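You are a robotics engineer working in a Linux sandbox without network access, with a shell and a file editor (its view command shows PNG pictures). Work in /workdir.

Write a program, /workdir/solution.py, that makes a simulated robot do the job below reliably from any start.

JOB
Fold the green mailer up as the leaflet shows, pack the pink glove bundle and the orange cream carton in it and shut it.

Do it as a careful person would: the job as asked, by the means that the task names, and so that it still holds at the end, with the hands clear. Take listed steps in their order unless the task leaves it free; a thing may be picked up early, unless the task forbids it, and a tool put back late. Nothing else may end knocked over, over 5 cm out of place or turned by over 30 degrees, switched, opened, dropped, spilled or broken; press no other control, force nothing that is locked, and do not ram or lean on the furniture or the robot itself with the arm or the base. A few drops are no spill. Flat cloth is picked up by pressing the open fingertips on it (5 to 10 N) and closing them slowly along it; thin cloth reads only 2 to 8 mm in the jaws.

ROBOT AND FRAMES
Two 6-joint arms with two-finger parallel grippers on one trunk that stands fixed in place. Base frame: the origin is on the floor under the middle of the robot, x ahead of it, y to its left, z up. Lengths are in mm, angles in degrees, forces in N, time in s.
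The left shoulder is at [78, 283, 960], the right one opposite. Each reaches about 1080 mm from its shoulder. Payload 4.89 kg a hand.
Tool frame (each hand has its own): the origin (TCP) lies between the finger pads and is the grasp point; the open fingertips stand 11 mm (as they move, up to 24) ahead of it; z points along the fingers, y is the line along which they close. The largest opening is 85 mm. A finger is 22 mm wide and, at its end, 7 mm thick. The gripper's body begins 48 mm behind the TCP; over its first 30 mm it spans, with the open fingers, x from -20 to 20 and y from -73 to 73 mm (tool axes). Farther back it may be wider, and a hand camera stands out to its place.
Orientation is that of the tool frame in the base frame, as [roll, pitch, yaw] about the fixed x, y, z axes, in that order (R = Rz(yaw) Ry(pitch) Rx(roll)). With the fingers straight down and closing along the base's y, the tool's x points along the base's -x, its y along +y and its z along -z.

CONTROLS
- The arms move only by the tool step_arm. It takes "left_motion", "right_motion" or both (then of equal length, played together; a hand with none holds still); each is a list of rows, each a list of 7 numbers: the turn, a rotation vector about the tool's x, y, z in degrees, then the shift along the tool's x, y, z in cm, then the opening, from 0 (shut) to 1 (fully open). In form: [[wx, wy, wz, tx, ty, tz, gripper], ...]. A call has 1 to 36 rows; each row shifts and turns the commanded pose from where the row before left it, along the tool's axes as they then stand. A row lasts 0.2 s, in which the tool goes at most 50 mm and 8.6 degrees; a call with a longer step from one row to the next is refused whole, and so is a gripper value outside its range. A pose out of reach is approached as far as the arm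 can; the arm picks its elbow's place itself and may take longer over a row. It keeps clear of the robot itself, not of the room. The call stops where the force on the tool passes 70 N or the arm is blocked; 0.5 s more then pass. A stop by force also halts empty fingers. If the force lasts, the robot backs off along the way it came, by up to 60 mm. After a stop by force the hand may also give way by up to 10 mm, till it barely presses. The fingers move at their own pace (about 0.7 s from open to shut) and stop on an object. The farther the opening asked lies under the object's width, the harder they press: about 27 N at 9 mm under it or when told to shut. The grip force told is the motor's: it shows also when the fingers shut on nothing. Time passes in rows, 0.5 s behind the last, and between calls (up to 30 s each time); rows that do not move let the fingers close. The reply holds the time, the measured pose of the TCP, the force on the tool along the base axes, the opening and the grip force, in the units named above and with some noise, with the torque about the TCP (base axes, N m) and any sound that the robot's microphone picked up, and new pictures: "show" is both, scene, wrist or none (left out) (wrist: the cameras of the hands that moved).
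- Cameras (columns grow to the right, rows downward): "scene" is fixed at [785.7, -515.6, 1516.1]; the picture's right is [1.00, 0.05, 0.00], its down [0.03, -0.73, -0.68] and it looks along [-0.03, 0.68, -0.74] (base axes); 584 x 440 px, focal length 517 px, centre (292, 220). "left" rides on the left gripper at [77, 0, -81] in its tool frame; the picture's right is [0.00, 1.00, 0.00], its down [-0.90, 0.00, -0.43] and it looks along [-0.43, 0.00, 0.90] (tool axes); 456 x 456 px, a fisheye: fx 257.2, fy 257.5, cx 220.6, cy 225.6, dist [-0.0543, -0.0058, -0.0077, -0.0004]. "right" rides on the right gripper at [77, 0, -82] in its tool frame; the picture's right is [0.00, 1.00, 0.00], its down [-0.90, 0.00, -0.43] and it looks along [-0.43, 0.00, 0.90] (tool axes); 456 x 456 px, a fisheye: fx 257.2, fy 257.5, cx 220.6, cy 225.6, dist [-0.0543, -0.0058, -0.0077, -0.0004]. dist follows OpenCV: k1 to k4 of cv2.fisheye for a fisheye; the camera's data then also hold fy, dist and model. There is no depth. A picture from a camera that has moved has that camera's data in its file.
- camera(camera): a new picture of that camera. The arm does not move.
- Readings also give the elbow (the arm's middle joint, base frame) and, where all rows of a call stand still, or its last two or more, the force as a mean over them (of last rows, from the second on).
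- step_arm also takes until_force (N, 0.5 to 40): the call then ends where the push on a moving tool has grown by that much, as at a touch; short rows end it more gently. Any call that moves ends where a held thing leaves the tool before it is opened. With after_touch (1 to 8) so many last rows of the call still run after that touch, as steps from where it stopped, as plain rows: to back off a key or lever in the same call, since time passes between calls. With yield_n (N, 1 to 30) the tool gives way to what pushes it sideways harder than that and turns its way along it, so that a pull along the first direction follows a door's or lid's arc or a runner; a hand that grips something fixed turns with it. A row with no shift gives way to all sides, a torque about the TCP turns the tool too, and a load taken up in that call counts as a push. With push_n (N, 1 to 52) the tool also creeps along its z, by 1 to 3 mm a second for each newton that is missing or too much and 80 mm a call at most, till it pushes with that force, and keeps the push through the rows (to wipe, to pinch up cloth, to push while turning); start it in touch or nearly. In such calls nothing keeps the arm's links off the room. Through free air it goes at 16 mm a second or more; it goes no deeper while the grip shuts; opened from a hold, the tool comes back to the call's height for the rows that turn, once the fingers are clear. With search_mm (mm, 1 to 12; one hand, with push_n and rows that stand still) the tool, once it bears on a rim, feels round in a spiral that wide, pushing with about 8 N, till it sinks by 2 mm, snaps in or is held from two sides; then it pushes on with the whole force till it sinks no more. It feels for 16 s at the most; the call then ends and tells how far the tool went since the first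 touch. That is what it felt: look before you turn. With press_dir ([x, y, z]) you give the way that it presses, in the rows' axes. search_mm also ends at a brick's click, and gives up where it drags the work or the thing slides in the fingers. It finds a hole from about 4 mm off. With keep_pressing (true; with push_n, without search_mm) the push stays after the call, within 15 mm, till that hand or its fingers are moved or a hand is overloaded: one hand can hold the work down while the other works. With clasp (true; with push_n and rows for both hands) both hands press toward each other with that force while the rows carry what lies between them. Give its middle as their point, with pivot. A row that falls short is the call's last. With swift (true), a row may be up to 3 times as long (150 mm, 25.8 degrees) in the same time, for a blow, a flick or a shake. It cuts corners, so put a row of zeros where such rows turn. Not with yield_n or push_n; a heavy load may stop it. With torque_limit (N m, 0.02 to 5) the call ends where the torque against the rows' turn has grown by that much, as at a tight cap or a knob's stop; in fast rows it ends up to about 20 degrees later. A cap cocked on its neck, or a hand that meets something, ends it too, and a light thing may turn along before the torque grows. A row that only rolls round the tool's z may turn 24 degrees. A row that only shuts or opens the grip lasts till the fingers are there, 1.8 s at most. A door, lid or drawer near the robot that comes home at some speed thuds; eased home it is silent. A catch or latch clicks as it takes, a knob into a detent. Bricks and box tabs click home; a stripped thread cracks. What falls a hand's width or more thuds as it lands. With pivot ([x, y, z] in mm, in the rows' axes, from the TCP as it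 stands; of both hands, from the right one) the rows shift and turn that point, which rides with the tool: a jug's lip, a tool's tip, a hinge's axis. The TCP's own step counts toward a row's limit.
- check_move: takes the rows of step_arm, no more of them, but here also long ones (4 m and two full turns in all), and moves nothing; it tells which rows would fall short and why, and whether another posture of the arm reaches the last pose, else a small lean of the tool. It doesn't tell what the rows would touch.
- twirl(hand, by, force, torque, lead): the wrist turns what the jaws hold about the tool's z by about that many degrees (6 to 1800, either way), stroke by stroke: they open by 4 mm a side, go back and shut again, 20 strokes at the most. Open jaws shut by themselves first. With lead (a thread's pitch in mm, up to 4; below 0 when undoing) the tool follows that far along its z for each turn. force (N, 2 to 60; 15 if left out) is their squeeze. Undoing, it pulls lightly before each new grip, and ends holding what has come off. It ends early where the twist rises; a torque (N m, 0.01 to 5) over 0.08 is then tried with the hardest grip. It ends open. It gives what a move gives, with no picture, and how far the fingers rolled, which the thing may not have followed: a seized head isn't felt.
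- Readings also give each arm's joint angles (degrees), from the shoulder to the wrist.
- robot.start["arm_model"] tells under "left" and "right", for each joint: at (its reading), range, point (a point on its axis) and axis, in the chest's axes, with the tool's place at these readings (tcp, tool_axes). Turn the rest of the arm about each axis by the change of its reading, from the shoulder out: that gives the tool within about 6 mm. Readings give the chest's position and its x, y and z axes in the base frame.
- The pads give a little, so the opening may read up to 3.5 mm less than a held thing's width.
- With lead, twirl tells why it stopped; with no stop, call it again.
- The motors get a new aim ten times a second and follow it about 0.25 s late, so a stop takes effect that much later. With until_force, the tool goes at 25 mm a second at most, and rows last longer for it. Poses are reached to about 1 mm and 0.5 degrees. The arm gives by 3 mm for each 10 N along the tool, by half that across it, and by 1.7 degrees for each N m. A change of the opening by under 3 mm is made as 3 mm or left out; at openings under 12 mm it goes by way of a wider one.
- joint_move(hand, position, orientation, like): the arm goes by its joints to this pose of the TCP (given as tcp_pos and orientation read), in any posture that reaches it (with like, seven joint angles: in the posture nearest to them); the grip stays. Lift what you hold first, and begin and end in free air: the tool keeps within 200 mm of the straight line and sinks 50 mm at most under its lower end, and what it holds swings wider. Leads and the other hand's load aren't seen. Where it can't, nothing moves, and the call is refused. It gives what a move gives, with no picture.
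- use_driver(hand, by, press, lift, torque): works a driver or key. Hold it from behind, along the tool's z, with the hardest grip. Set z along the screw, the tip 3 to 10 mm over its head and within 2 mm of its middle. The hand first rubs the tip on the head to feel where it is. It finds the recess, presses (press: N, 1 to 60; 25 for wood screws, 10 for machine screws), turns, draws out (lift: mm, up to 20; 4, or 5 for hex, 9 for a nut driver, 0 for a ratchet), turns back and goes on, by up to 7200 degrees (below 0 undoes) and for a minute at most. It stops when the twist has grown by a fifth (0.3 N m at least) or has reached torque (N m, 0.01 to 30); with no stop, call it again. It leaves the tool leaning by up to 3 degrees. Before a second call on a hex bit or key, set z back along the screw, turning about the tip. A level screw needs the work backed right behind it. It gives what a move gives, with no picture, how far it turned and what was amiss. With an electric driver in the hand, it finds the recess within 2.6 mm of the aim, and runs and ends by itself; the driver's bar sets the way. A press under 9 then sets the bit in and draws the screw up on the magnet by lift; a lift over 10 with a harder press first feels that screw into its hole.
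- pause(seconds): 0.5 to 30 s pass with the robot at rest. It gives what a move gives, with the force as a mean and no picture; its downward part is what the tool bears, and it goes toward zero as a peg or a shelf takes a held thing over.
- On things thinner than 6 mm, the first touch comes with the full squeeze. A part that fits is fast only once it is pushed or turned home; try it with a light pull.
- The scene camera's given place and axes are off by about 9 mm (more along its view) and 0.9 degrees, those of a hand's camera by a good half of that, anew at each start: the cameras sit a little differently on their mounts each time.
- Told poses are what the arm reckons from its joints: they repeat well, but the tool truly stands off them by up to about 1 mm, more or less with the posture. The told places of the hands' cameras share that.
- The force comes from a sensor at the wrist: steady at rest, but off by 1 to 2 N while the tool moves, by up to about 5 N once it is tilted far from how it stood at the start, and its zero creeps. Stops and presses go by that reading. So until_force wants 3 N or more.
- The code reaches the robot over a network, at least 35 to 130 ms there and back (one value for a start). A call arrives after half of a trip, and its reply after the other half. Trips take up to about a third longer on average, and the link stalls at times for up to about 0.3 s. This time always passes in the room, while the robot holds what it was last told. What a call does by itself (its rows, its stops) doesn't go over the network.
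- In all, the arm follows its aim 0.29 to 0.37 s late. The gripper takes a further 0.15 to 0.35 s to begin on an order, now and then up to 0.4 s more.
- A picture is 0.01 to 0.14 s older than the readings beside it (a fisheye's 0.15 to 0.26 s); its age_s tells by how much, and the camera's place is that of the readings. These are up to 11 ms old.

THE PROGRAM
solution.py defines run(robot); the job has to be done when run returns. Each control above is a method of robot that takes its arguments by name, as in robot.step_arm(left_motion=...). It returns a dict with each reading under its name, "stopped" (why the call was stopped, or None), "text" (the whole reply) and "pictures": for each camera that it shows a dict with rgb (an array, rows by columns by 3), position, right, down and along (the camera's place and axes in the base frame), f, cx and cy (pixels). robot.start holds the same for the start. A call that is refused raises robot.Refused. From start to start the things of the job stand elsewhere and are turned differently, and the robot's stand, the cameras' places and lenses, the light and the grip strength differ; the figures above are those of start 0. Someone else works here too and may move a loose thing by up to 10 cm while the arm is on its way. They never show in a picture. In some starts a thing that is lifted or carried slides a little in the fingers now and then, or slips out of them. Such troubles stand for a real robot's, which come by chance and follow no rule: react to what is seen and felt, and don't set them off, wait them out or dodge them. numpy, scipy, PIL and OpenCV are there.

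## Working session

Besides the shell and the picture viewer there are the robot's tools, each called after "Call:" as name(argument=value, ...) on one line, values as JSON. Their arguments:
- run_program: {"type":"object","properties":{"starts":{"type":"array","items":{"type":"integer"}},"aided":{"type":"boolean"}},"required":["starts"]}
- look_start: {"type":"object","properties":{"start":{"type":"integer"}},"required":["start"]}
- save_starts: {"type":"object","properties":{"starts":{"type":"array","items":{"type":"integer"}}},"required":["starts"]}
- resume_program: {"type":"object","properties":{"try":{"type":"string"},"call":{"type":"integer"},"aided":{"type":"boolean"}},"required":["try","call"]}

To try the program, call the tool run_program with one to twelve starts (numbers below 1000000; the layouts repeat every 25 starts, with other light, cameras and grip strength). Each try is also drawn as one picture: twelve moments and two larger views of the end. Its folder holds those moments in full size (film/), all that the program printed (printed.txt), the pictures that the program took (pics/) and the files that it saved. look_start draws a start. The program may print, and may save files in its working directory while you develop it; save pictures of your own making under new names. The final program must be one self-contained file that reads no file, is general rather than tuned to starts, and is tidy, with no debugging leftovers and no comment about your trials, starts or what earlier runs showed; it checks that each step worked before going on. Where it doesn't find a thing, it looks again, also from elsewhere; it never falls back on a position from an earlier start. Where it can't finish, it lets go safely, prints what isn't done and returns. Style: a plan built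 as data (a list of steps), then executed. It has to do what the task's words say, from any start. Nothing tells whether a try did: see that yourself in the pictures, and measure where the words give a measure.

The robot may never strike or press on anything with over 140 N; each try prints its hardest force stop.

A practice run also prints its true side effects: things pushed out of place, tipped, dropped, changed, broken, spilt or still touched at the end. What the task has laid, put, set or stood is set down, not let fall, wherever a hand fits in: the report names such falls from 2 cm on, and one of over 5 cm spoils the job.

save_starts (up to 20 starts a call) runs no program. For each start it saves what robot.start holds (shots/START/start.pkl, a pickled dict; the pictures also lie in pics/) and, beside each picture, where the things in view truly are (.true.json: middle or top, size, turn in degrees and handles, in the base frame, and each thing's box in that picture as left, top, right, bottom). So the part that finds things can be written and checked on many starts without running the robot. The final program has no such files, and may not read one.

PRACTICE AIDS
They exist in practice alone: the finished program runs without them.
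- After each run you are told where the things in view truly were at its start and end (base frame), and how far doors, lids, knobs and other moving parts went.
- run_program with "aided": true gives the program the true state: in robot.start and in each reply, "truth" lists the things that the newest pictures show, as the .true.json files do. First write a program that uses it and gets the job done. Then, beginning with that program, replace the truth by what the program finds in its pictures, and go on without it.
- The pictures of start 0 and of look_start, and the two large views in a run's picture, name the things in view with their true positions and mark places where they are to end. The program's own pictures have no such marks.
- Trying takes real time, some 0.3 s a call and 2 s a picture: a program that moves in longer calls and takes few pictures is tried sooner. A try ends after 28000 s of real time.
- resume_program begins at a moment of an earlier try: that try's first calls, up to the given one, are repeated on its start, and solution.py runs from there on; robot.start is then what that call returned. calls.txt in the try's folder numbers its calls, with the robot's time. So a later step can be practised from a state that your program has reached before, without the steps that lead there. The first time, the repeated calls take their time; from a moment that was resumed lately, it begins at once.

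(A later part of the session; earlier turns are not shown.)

```bash
cd /workdir; cat src/40_motion.py src/50_bench.py
```

```text
# ---------------------------------------------------------------- moving

WIDE = 85.0                 # the largest opening
FINGER = (11.0, 7.5)        # half the width and the thickness of a finger


def tip_length(opening):
    """How far the fingertips stand ahead of the TCP; they swing on links."""
    return np.sqrt(57.5 ** 2 - (opening / 2 - 5.5) ** 2) - 33.0


def pointing(azimuth, lean, roll=0):
    """Tool axes with the fingers `lean` off straight down toward `azimuth`; at roll 0 the camera is on top."""
    return spin(Z, azimuth) @ spin(Y, -lean) @ np.diag([1.0, -1, -1]) @ spin(Z, roll)


def tips_at(point, axes, opening=0):
    """The tool pose that has the middle of the fingertips at this point."""
    return frame(axes, point - tip_length(opening) * axes[:, 2])


def tips_on(point, normal, axes, opening=0):
    """The tool pose in which the fingertips just touch a plane, over this point of it."""
    bulk = abs(normal @ axes[:, :2]) @ (FINGER[0], FINGER[1] + opening / 2)
    return tips_at(point + bulk * normal, axes, opening)


def backed(pose, distance):
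    return pose @ shift(-distance * Z)


def raised(pose, height):
    return shift(height * Z) @ pose


def subdivided(paths, pace, swing):
    """Fill in equally long lists of poses, so that no step is longer than `pace` or turns more than `swing`."""
    filled = [[path[0]] for path in paths]
    for i in range(1, len(paths[0])):
        size = max(max(np.divide(gap(path[i - 1], path[i]), (pace, swing))) for path in paths)
        for path, fine in zip(paths, filled):
            fine += [blend(path[i - 1], path[i], share) for share in steps(0, 1, 1 / max(size - 1e-6, 1))]
    return filled


class Arm:
    """The kinematics of one arm, to tell beforehand whether it can follow a path."""

    def __init__(self, start, hand):
        model = start["arm_model"][hand]
        self.real = np.linalg.norm(model["axis"], axis=1) > 0.5
        self.rest, self.points, self.limits = (np.array(model[k])[self.real] for k in ("at", "point", "range"))
        self.axes = unit(model["axis"])[self.real]
        self.chest = frame(np.transpose(start["chest axes"]), start["chest position"])
        self.tool = frame(np.transpose(model["tool_axes"]), model["tcp"])
        self.base = moved(self.chest, self.points[0])

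    def forward(self, joints):
        """The tool's pose, and each joint's point and axis."""
        pose, points, axes = self.chest, [], []
        for point, axis, angle in zip(self.points, self.axes, joints - self.rest):
            points.append(moved(pose, point))
            axes.append(pose[:3, :3] @ axis)
            pose = pose @ turn(axis, angle, point)
        return pose @ self.tool, np.array(points), np.array(axes)

    def follow(self, joints, path, margin=4):
        """The joint angles at the end of the path, or None if it leaves the arm's range."""
        for goal in subdivided([path], 60, 15)[0]:
            for _ in range(12):
                pose, points, axes = self.forward(joints)
                error = np.r_[goal[:3, 3] - pose[:3, 3], 200 * pose[:3, :3] @ np.radians(twist(pose, goal))]
                if np.linalg.norm(error) < 1:
                    break
                slopes = np.c_[np.cross(axes, pose[:3, 3] - points), 200 * axes]
                change = np.degrees(np.linalg.solve(slopes @ slopes.T + 25 * np.eye(len(joints)), slopes @ error))
                joints = joints + change / max(1, abs(change).max() / 10)
            else:
                return None
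            if (joints < self.limits[:, 0] + margin).any() or (joints > self.limits[:, 1] - margin).any():
                return None
        return joints


class Hands:
    """Both hands, moved through poses in the base frame."""

    def __init__(self, robot):
        self.robot, self.reply = robot, robot.start
        self.arms = {hand: Arm(robot.start, hand) for hand in SIDE}
        self.aim = {hand: self.pose(hand) for hand in SIDE}
        self.opening = dict.fromkeys(SIDE, WIDE)
        self.heard = ""

    def pose(self, hand):
        axes = Rotation.from_euler("xyz", self.reply[f"{hand}_orientation"], degrees=True).as_matrix()
        return frame(axes, self.reply[f"{hand}_tcp_pos"])

    def force(self, hand):
        return np.array(self.reply[f"{hand}_ft_force"])

    def width(self, hand):
        return self.reply[f"{hand}_grip_width"]

    def can(self, hand, path):
        arm = self.arms[hand]
        return arm.follow(np.array(self.reply[f"{hand}_joint angles"])[arm.real], [self.aim[hand], *path]) is not None

    def move(self, paths, openings=None, pace=45, swing=8.4, rest=0, laden=False, **options):
        """Play the hands' paths together. Tells whether a touch that was asked for ended them."""
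        self.opening.update(openings or {})
        count = max(len(path) for path in paths.values())
        whole = [[self.aim[hand], *path] for hand, path in paths.items()]
        fine = subdivided([path + path[-1:] * (1 + count + rest - len(path)) for path in whole], pace, swing)
        while len(fine[0]) > 1:
            pieces = {hand: path[:37] for hand, path in zip(paths, fine)}
            rows = {f"{hand}_motion": [
                np.r_[twist(a, b), (inverse(a) @ b)[:3, 3] / 10, self.opening[hand] / WIDE].round(6).tolist()
                for a, b in zip(piece, piece[1:])] for hand, piece in pieces.items()}
            self.reply = self.robot.step_arm(**rows, **options)
            self.heard += self.reply["text"]
            stopped = self.reply["stopped"]
            misses = [max(gap(piece[-1], self.pose(hand))) for hand, piece in pieces.items()]
            astray = "push_n" not in options and max(misses) > 15
            for hand, piece in pieces.items():
                self.aim[hand] = self.pose(hand) if stopped or astray or "push_n" in options else piece[-1]
            if stopped and "left the tool" in stopped and not laden:
                row = int(re.search(r"\d+|$", stopped).group() or 1)
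                fine = subdivided([[self.aim[hand], *path[row:]] for hand, path in zip(paths, fine)], pace, swing)
            elif stopped and "until_force" in options:
                return True
            elif stopped or astray:
                raise Failed(stopped or "a hand fell short of its aim")
            else:
                fine = [path[36:] for path in fine]
        return False

    def go(self, hand, path, opening=None, **options):
        return self.move({hand: path}, None if opening is None else {hand: opening}, **options)

    def grip(self, hand, opening):
        if opening != self.opening[hand]:
            self.go(hand, [], opening, rest=3)

    def press(self, hand, force, path=(), **options):
        """Push straight down with this force."""
        self.go(hand, list(path), push_n=force, press_dir=(-self.aim[hand][2, :3]).tolist(), **options)

    def route(self, hand, goal, height=0):
        """A path through free air, no lower than `height`, on which the wrist turns the way that it can."""
        start = self.aim[hand]
        up, over = (raised(pose, max(0, height - pose[2, 3])) for pose in (start, goal))
        middle = (up[:3, 3] + over[:3, 3]) / 2
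        unwound = frame(pointing(bearing(self.arms[hand].base - middle), 0), middle)
        for path in ([up, over, goal], [up, unwound, over, goal]):
            if self.can(hand, path):
                return path
        return None

    def travel(self, hand, goal, height=0, opening=None):
        path = self.route(hand, goal, height)
        if path is None:
            raise Failed(f"the {hand} hand cannot reach its next place")
        self.go(hand, path, opening)


# ---------------------------------------------------------------- the workplace

PLACE = {"x": 10, "y": 10, "yaw": 4}
GRASPS = {"front wall": ((-94, 30), 35), "lid": ((210, 48), 65)}    # fingertips on the left half, and lean


class Bench:
    """The hands, and what is known of the mailer, the table and the cameras."""

    def __init__(self, robot):
        self.robot, self.hands = robot, Hands(robot)
        self.state = {"x": 0, "y": 0, "z": 750, "yaw": 0, **dict.fromkeys(PANELS, 0)}
        for camera in ("scene", *SIDE):
            self.state.update(dict.fromkeys(mount_spread(camera), 0))
        self.edge = None    # a frame on the table's near edge, with x into the table
        self.tray = None    # points of the tray
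        self.grasps = {}    # for a hand that pinches the mailer: the panel, and the tool's pose on the flat blank
        self.near = None    # the hand that is nearer to the blank

    @property
    def mailer(self):
        return mailer_frame(self.state)

    def views(self, *cameras):
        return [View(camera, self.robot.camera(camera=camera)["pictures"][camera]) for camera in cameras]

    def measure(self, cameras, *folds):
        """Look where the mailer lies and how far these creases are folded. Tells how far it has moved."""
        views = self.views("scene", *cameras)
        before = self.mailer
        spread = {**PLACE, **dict.fromkeys(folds, 15)}
        state = refined(views, climbed(views, self.state, dict.fromkeys(folds, 16)), spread)
        if misfit(views, state) > 0.02:
            again = climbed(views, searched(views[0], self.state), dict.fromkeys(folds, 16))
            state = min(state, refined(views, again, spread), key=lambda trial: misfit(views, trial))
        self.state = state
        self.note(views, folds)
        distance, angle = gap(before, self.mailer)
        return distance + 2 * angle

    def note(self, views, folds):
        pass

    def travel(self, hand, goal, height=0, opening=None):
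        self.hands.travel(hand, goal, self.state["z"] + height, opening)

    def from_side(self, hand, lean, roll=90, slant=0):
        """Tool axes of a hand that reaches in from its own side of the mailer, with the camera toward the front.

        With a slant, it comes from nearer the front.
        """
        s = SIDE[hand]
        return pointing(self.state["yaw"] - s * (90 - slant), lean, s * roll)

    def against(self, panel, point, axes, folds=None, opening=0, toward=None):
        """The tool pose whose fingertips touch the outside of a panel, with the creases at these angles.

        With `toward`, only the finger that lies that way (in the mailer's frame) touches it.
        """
        pose = panel_frames({**self.state, **(folds or {})})[panel]
        spot, normal = moved(pose, (*point, 0)), -pose[:3, 2]
        if toward is None:
            return tips_on(spot, normal, axes, opening)
        aside = axes[:, 1] * np.sign(axes[:, 1] @ self.mailer[:3, :3] @ toward) * (opening + FINGER[1]) / 2
        bulk = abs(normal @ axes[:, :2]) @ (FINGER[0], FINGER[1] / 2)
        return tips_at(spot + bulk * normal - aside, axes, opening)

    def hold_down(self, hand, point, axes, opening=0, force=25, height=120):
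        """Press on a flat part of the mailer, and keep pressing."""
        pose = tips_on(moved(self.mailer, (*point, CARD)), Z, axes, opening)
        self.travel(hand, raised(pose, 25), height, opening)
        self.hands.go(hand, [raised(pose, 3)], pace=10)
        free = self.hands.force(hand)
        self.hands.press(hand, force, rest=6, keep_pressing=True)
        if (self.hands.force(hand) - free)[2] < force / 2 or abs(self.hands.pose(hand)[2, 3] - pose[2, 3]) > 5:
            raise Failed("the mailer is not held down")

    def lift_off(self, hand, height=100):
        self.hands.go(hand, [raised(self.hands.aim[hand], height)], pace=30, rest=1)
        say(self, "lifted", hand)
        self.hands.aim[hand] = self.hands.pose(hand)

    def pinch(self, hand, panel, approach=True):
        """Take the front wall by its top or the lid by its upper corner."""
        hands, s = self.hands, SIDE[hand]
        (x, y), lean = GRASPS[panel]
        along = -PANELS[panel].outward * cos(lean) - s * Y * sin(lean)
        across = PANELS[panel].outward * sin(lean) - s * Y * cos(lean)
        grasp = tips_at(np.array([x, s * y, CARD / 2]), np.transpose([across, np.cross(along, across), along]))
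        self.grasps[hand] = panel, grasp
        if approach:
            self.travel(hand, backed(self.carrying(hand), 90), 110, 50)
        hands.go(hand, [self.carrying(hand)], pace=20)
        hands.grip(hand, 0)
        say(self, "pinched", hand)
        if not 1 < hands.width(hand) < 6:
            raise Failed(f"the {panel} is not between the fingers")

    def carrying(self, hand, changes=None):
        """The pose of a pinching hand, were the mailer's state changed so."""
        panel, grasp = self.grasps[hand]
        return panel_frames({**self.state, **(changes or {})})[panel] @ grasp

    def bend(self, hand, crease, angle, **options):
        """Turn the pinched panel about a crease."""
        path = [self.carrying(hand, {crease: part}) for part in steps(self.state[crease], angle, 5)]
        self.hands.go(hand, path, **options)
        self.state[crease] = angle

    def let_go(self, hand):
        self.hands.grip(hand, 50)
        self.hands.go(hand, [backed(self.hands.aim[hand], 100)], pace=25)
        del self.grasps[hand]

    def watch(self, hand):
        """Take a hand out to its own side, from where its camera sees the mailer."""
        goal = frame(self.from_side(hand, 50, 0), moved(self.mailer, (-10, SIDE[hand] * 170, 170)))
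        self.travel(hand, goal, 150, WIDE)


def misfit(views, state):
    return np.median([view.misfit(state) for view in views])
```

```bash
cd /workdir; cat src/60_steps.py; cat dev/aid.py dev/build.sh dev/snap.py dev/x1.py dev/x2.py
```

```text
# ---------------------------------------------------------------- the steps

def survey(bench):
    """Find the blank, true up all three cameras on its outline, and find the table's edge and the tray."""
    hands = bench.hands
    whole = {"x": 40, "y": 40, "z": 40, "yaw": 5}
    views = bench.views("scene")
    state = refined(views, searched(views[0], bench.state), whole)
    middle = moved(mailer_frame(state), 30 * X)
    views = []
    for hand, s in SIDE.items():
        home = hands.aim[hand]
        way = bearing(middle - hands.arms[hand].base)
        for azimuth, lean, roll, distance in ((way, 20, 180, 330), (way, 35, 90 * s, 290), (way - 50 * s, 50, 0, 270)):
            axes = pointing(azimuth, lean, roll)
            hands.travel(hand, frame(axes, middle - axes @ (LENS + distance * GAZE)), state["z"] + 150)
            views += bench.views(hand)
        aside = frame(home[:3, :3], hands.arms[hand].base + (380, 0, 40))
        hands.travel(hand, aside, state["z"] + 200)
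    views += bench.views("scene")
    state = climbed(views[:-1], state, {"x": 12, "y": 12, "z": 12, "yaw": 2})
    state = climbed(views[-1:], state, {"scene pitch": 0.6, "scene pan": 0.6})
    for camera in ("scene", *SIDE):
        whole.update(mount_spread(camera))
    bench.state = refined(views, state, whole, (12, 8, 5, 3, 2))
    bench.note(views, ())
    if max(view.misfit(bench.state) for view in views) > 0.03:
        raise Failed("the pictures do not agree on a flat blank")
    bench.edge = table_edge(views, bench.state)
    bench.tray = tray_points(views[-1], bench.state)
    bench.near = min(SIDE, key=lambda hand: np.linalg.norm(hands.arms[hand].base - middle))


LENS = np.array([77.0, 0, -81])             # a hand's camera, in the tool's frame
GAZE = np.array([-sin(15), 0, cos(15)])     # the middle of what it sees clear of the fingers


def slide_to_edge(bench):
    """Slide the blank under two fingertips till its front wall stands out over the table's edge."""
    hands, hand = bench.hands, bench.near
    tray = moved(inverse(bench.edge), bench.tray)[:, 1]
    along = max(0, tray.max() + 270) if tray.mean() < 0 else min(0, tray.min() - 270)
    goal = bench.edge @ shift((70, along, 0))
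    tips = tips_at(np.array([10, 0, CARD]), pointing(180, 0), WIDE)
    for _ in range(4):
        bench.travel(hand, raised(bench.mailer @ tips, 110), 150, WIDE)
        bench.measure([hand])
        off = inverse(goal) @ bench.mailer
        if abs(off[0, 3]) < 12 and abs(off[1, 3]) < 30 and abs(bearing(off[:, 0])) < 12:
            return
        hands.go(hand, [raised(bench.mailer @ tips, 30), raised(bench.mailer @ tips, 4)], pace=25)
        hands.press(hand, 14, rest=6)
        say(bench, "touch", hand, hands.pose(hand)[2, 3] - (bench.mailer @ tips)[2, 3])
        hands.press(hand, 14, [goal @ inverse(bench.mailer) @ hands.aim[hand]], pace=8, swing=3)
        say(bench, "dragged", hand)
        bench.lift_off(hand, 40)
        bench.state.update(x=goal[0, 3], y=goal[1, 3], yaw=bearing(goal[:, 0]))
    raise Failed("the blank does not slide to the table's edge")


def raise_front_wall(bench):
    """Push the front wall up from below and well past upright, since the crease springs back."""
    hands, holder, hand = bench.hands, bench.near, OTHER[bench.near]
    s = SIDE[hand]
    bench.hold_down(holder, (15, -s * 35), bench.from_side(holder, 30), force=30)
    way = wrapped(bearing(bench.mailer[:3, 3] - hands.arms[hand].base) - bench.state["yaw"])
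    axes = pointing(bench.state["yaw"] + np.clip(way, -40, 40), 45, -90 * s)

    def pushing(angle):
        return bench.against("front wall", (-106, s * 35), axes, {"front wall": angle})

    under = raised(pushing(0), -22)
    outside = shift(-45 * bench.mailer[:3, 0]) @ under
    bench.travel(hand, outside, 100, 0)
    hands.go(hand, [under, *map(pushing, steps(-8, 134, 8))], pace=9, rest=2)
    say(bench, "front", hand)
    bench.robot.pause(seconds=30)
    hands.go(hand, [*map(pushing, steps(134, 60, 12))], pace=14)
    hands.go(hand, [raised(backed(hands.aim[hand], 100), 40)])
    bench.lift_off(holder)
    bench.watch(holder)
    bench.measure(SIDE, "front wall")
    if bench.state["front wall"] < 65:
        raise Failed("the front wall does not stand")


def slide_to(bench, hand, x, y, yaw):
    """Slide the pinched mailer over the table."""
    start = bench.mailer
    held = inverse(start) @ bench.carrying(hand)
    bench.state.update(x=x, y=y, yaw=yaw)
    path = [raised(pose @ held, 3) for pose in subdivided([[start, bench.mailer]], 20, 5)[0]]
    bench.hands.go(hand, path + [bench.mailer @ held], pace=20)


def work_spot(bench, inset):
    """The place and turn of the mailer, clear of the tray and the edge, that both hands reach best."""
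    rims = np.vstack([moved(inverse(bench.mailer) @ pose, PANELS[name].rim)
                      for name, pose in panel_frames(bench.state).items()])[::3]
    bases = [arm.base for arm in bench.hands.arms.values()]
    spots = [moved(bench.edge, (inset, along, 0)) for along in range(-300, 301, 10)]
    tray_side = np.sign(moved(inverse(bench.edge), bench.tray)[:, 1].mean())
    best = None
    for spot in spots[::int(tray_side)]:
        yaw = 0.0
        points = moved(frame(spin(Z, yaw), spot), rims)
        if np.linalg.norm(points[:, None, :2] - bench.tray[:, :2], axis=2).min() < 35:
            break
        reach = max(np.linalg.norm(spot - base) for base in bases)
        if best is None or reach < best[0]:
            best = (reach, spot[0], spot[1], yaw)
    if best is None:
        raise Failed("there is no room to work")
    return best[1:]


def slip_under(bench, hand, point, axes, roll, opening=0):
    """Tip the pinched mailer sideways, lay the free fingertips under its raised side and let it down on them."""
    hands, holder, s = bench.hands, OTHER[hand], SIDE[hand]
    under = tips_on(moved(bench.mailer, (*point, 8)), Z, axes, opening)
    bench.travel(hand, shift(s * 45 * bench.mailer[:3, 1]) @ under, 130, opening)
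    level = hands.aim[holder]
    far_end = moved(bench.mailer, (0, -s * (218 if bench.state[f"{holder} outer wall"] < 45 else 90), 0))
    tipping = [turn(bench.mailer[:3, 0], s * angle, far_end) @ level for angle in steps(0, roll, 2)]
    hands.go(holder, tipping)
    say(bench, "tipped", holder, look=hand)
    hands.go(hand, [under], pace=15)
    hands.go(holder, [*tipping[::-1], level])


def raise_back_wall(bench):
    """Push the lid up from below while the floor is held, then take it and bend the back wall well over."""
    holder = "right" if moved(inverse(bench.edge), bench.tray)[:, 1].mean() < 0 else "left"
    hands, hand = bench.hands, OTHER[holder]
    s = SIDE[hand]
    bench.pinch(holder, "front wall")
    slide_to(bench, holder, *work_spot(bench, 130))
    bench.measure(SIDE, "front wall")

    axes = bench.from_side(hand, 66, 0)

    def pushing(angle, opening=50):
        return bench.against("lid", (186, s * 110), axes, {"back wall": angle}, opening, X)

    slip_under(bench, hand, (157, s * 110), axes, 11, 50)   # one finger under the wing, one in the gap before it
    bench.let_go(holder)
    say(bench, "propped", hand, look=hand)
    bench.hold_down(holder, (-12, 0), bench.from_side(holder, 24, 120, 30))
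    hands.go(hand, [*map(pushing, steps(10, 30, 5))], pace=15, rest=1)
    say(bench, "back 30", hand, look=hand)
    hands.go(hand, [*map(pushing, steps(30, 88, 5))], pace=15)
    hands.go(hand, [pushing(88, 16)], 16, pace=6, rest=2)
    say(bench, "back 90", hand, look=hand)
    bench.state["back wall"] = 90
    bench.pinch(hand, "lid", approach=False)
    bench.lift_off(holder)
    bench.watch(holder)
    for angle in (90, 120, 137):
        bench.bend(hand, "back wall", angle, rest=1)
        say(bench, f"back {angle}", hand, look=holder)
    bench.robot.pause(seconds=30)
    bench.bend(hand, "back wall", 87)
    bench.measure(SIDE, "front wall", "back wall")


def fold_ear(bench, hand, wall, top=160):
    """Push an ear round and well past square, while the other hand holds its wall upright."""
    hands, holder, s, ear = bench.hands, OTHER[hand], SIDE[hand], f"{hand} {wall} ear"
    end, handle = (1, "lid") if wall == "back" else (-1, "front wall")
    if bench.grasps.get(holder, [None])[0] != handle:
        for busy in list(bench.grasps):
            bench.let_go(busy)
            bench.watch(busy)
        bench.measure(SIDE, "front wall", "back wall")
        bench.pinch(holder, handle)
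        bench.bend(holder, f"{wall} wall", 87)
        bench.measure(SIDE, "front wall", "back wall")

    def pushing(angle):
        axes = bench.from_side(hand, 57, slant=np.interp(angle, (0, 70), (0, 28)) * (end > 0))
        return bench.against(ear, (end * 84, s * 121), axes, {ear: angle})

    bench.travel(hand, shift(s * 60 * bench.mailer[:3, 1]) @ pushing(-15), 150, 0)
    hands.go(hand, [pushing(-15)], pace=20, rest=1)
    say(bench, f"{ear} start", hand)
    for a, b in ((-15, 40), (40, 130), (130, top)):
        hands.go(hand, [*map(pushing, steps(a, b, 10))], pace=9, rest=2)
        say(bench, f"{ear} {b}", hand, look=hand)
    bench.robot.pause(seconds=10)
    hands.go(hand, [*map(pushing, steps(top, 70, 15))], pace=14)
    hands.go(hand, [backed(hands.aim[hand], 100)])
    bench.watch(hand)
    bench.state[ear] = 90
    say(bench, f"{ear} free", hand, look=hand)


def roll_side(bench, hand):
    """Raise a side wall from below, push its inner half over the ears and squeeze it home."""
    hands, holder, s = bench.hands, OTHER[hand], SIDE[hand]
    outer, top, inner = (f"{hand} {name}" for name in ("outer wall", "wall top", "inner wall"))
    bench.bend(holder, "front wall", 90)

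    def raising(angle):
        axes = bench.from_side(hand, np.interp(angle, (10, 65), (55, 0)))
        end = (np.interp(angle, (45, 65), (-32, -15)), s * 218.6, 0)
        rim = moved(panel_frames({**bench.state, outer: angle})[inner], end)
        return tips_at(rim + axes @ (0, s * FINGER[1], 19), axes)

    def rolling(angle):
        folds = {outer: 91, top: angle / 2, inner: angle / 2}
        return bench.against(inner, (0, s * 198), bench.from_side(hand, 0), folds, WIDE, -s * Y)

    slip_under(bench, hand, (-32, s * 198), bench.from_side(hand, 55), 7)
    say(bench, "under", hand, look=holder)
    hands.go(hand, [*map(raising, steps(10, 65, 5))], pace=14, rest=1)
    say(bench, "65", hand, look=holder)
    hands.grip(hand, WIDE)
    say(bench, "opened", hand, look=holder)
    for a, b in ((-10, 30), (30, 60), (60, 90)):
        hands.go(hand, [*map(rolling, steps(a, b, 10))], pace=8, rest=1)
        say(bench, f"roll {b}", hand, look=holder)
    astride = tips_at(moved(bench.mailer, (0, s * 85, 31)), bench.from_side(hand, 0), WIDE)
    hands.go(hand, [astride], pace=6, rest=1)
    say(bench, "astride", hand, look=SIDE)
    for w in (50, 22, 0):
        hands.grip(hand, w)
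        say(bench, f"squeeze {w}", hand, look=holder)
    hands.grip(hand, 40)
    say(bench, "eased", hand, look=holder)


# ---- development overlay
import pickle, traceback
np.set_printoptions(precision=1, suppress=True, linewidth=200)
def log(*a):
    with open('log.txt', 'a') as f: print(*a, file=f)
def short(n): return ''.join(w[0] for w in n.split())
class Spy:
    def __init__(s, robot, n=0):
        s.r, s.start, s.Refused, s.n, s.seen, s.t = robot, robot.start, robot.Refused, n, {}, 0
    def __getattr__(s, name):
        def call(**k):
            if name != 'camera': s.seen = {}
            r = getattr(s.r, name)(**k); s.n += 1; s.t = r.get('t', s.t)
            if name == 'camera': s.seen.update({t['name']: t for t in r.get('truth') or []})
            for l in r['text'].split('\n'):
                if any(w in l for w in ('sound', 'heard', 'click', 'thud')): log(f'   [{s.n}] ', l[:150])
            if r.get('stopped'): log(f'   [{s.n}] stopped', r['stopped'][:110])
            return r
        return call
def truth_line(bench):
    seen = bench.robot.seen; m = seen.get('green mailer')
    if not seen: return ''
    return 'TRUE ' + (f"{m['centre'][0]:.0f},{m['centre'][1]:.0f},{m['centre'][2]:.0f} y{wrapped(m['yaw'] + 90):.0f} t{m['tilt']} " if m else '') + ' '.join(f"{short(n[13:])}={t['now']:.0f}" for n, t in sorted(seen.items()) if 'now' in t and n.startswith('green') and abs(t['now']) > 1.6)
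def say(bench, tag, hand, *more, look=None):
    h = bench.hands; R = bench.mailer[:3, :3].T
    if look: bench.views(*([look] if isinstance(look, str) else look))
    log(f"[{bench.robot.n}] {tag} {hand[0]} p{(inverse(bench.mailer) @ h.pose(hand))[:3, 3]} e{R @ (h.pose(hand) - h.aim[hand])[:3, 3]} F{R @ h.force(hand)} w{h.width(hand)} oF{R @ h.force(OTHER[hand])}", *more, truth_line(bench) if look else '')
def note(bench, views, folds):
    s = bench.state
    log(f"[{bench.robot.n}] seen {s['x']:.1f},{s['y']:.1f},{s['z']:.1f} y{s['yaw']:.1f}", *[f'{short(n)}={s[n]:.1f}' for n in folds], 'misfit', *[f'{v.misfit(s):.3f}' for v in views], truth_line(bench))
    with open('fits.pkl', 'ab') as f: pickle.dump((bench.robot.n, [(v.camera, v.told) for v in views], dict(s)), f)
Bench.note = note
def snapshot(bench):
    d = {k: v for k, v in vars(bench).items() if k not in ('robot', 'hands')}
    d['hands'] = {k: v for k, v in vars(bench.hands).items() if k not in ('robot', 'arms', 'reply', 'heard')}
    d['start'] = {k: bench.robot.start[k] for k in ('arm_model', 'chest axes', 'chest position')}
    with open('snaps.pkl', 'ab') as f: pickle.dump((bench.robot.n, d), f)
SNAP = None
def play(robot, plan):
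    if SNAP:
        import base64
        n, d = pickle.loads(base64.b64decode(SNAP)); robot = Spy(robot, n); robot.start = {**robot.start, **d.pop('start')}
        bench = Bench(robot); vars(bench.hands).update(d.pop('hands')); vars(bench).update(d)
    else: bench = Bench(Spy(robot))
    try:
        for step, *args in plan:
            step(bench, *args); snapshot(bench)
            log(f'== [{bench.robot.n}] t={bench.robot.t:.0f} done', step.__name__, *args)
            if step is survey: log('edge', bench.edge[:3, 3], bearing(bench.edge[:, 0]), 'n.p %.0f' % (bench.edge[:3, 3] @ bench.edge[:3, 0]), *[np.array([bench.state[k] for k in mount_spread(c)]) for c in SIDE])
    except Exception:
        log(traceback.format_exc()[-900:])
#!/bin/bash
# usage: build.sh [overlay...]  -> solution.py (src/* + overlays)
cd /workdir; cat src/*.py > dev/core.py; cat src/*.py "$@" > solution.py; python3 -m py_compile solution.py
import sys,pickle,base64; sys.path.insert(0,'/workdir/dev')
from fits import records
R=records(sys.argv[1]+'/snaps.pkl'); r=[x for x in R if x[0]==int(sys.argv[2])][-1]
open('/workdir/tmp/snap.py','w').write('SNAP=%r\n'%base64.b64encode(pickle.dumps(r)))
PLAN = [(survey,), (slide_to_edge,), (raise_front_wall,), (raise_back_wall,), (fold_ear,'right','back'), (fold_ear,'left','back'), (fold_ear,'left','front'), (fold_ear,'right','front'), (roll_side,'right')]
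def run(robot):
    play(robot, PLAN[3:] if SNAP else PLAN)
def run(robot):
    play(robot, [(roll_side,'right')])
```

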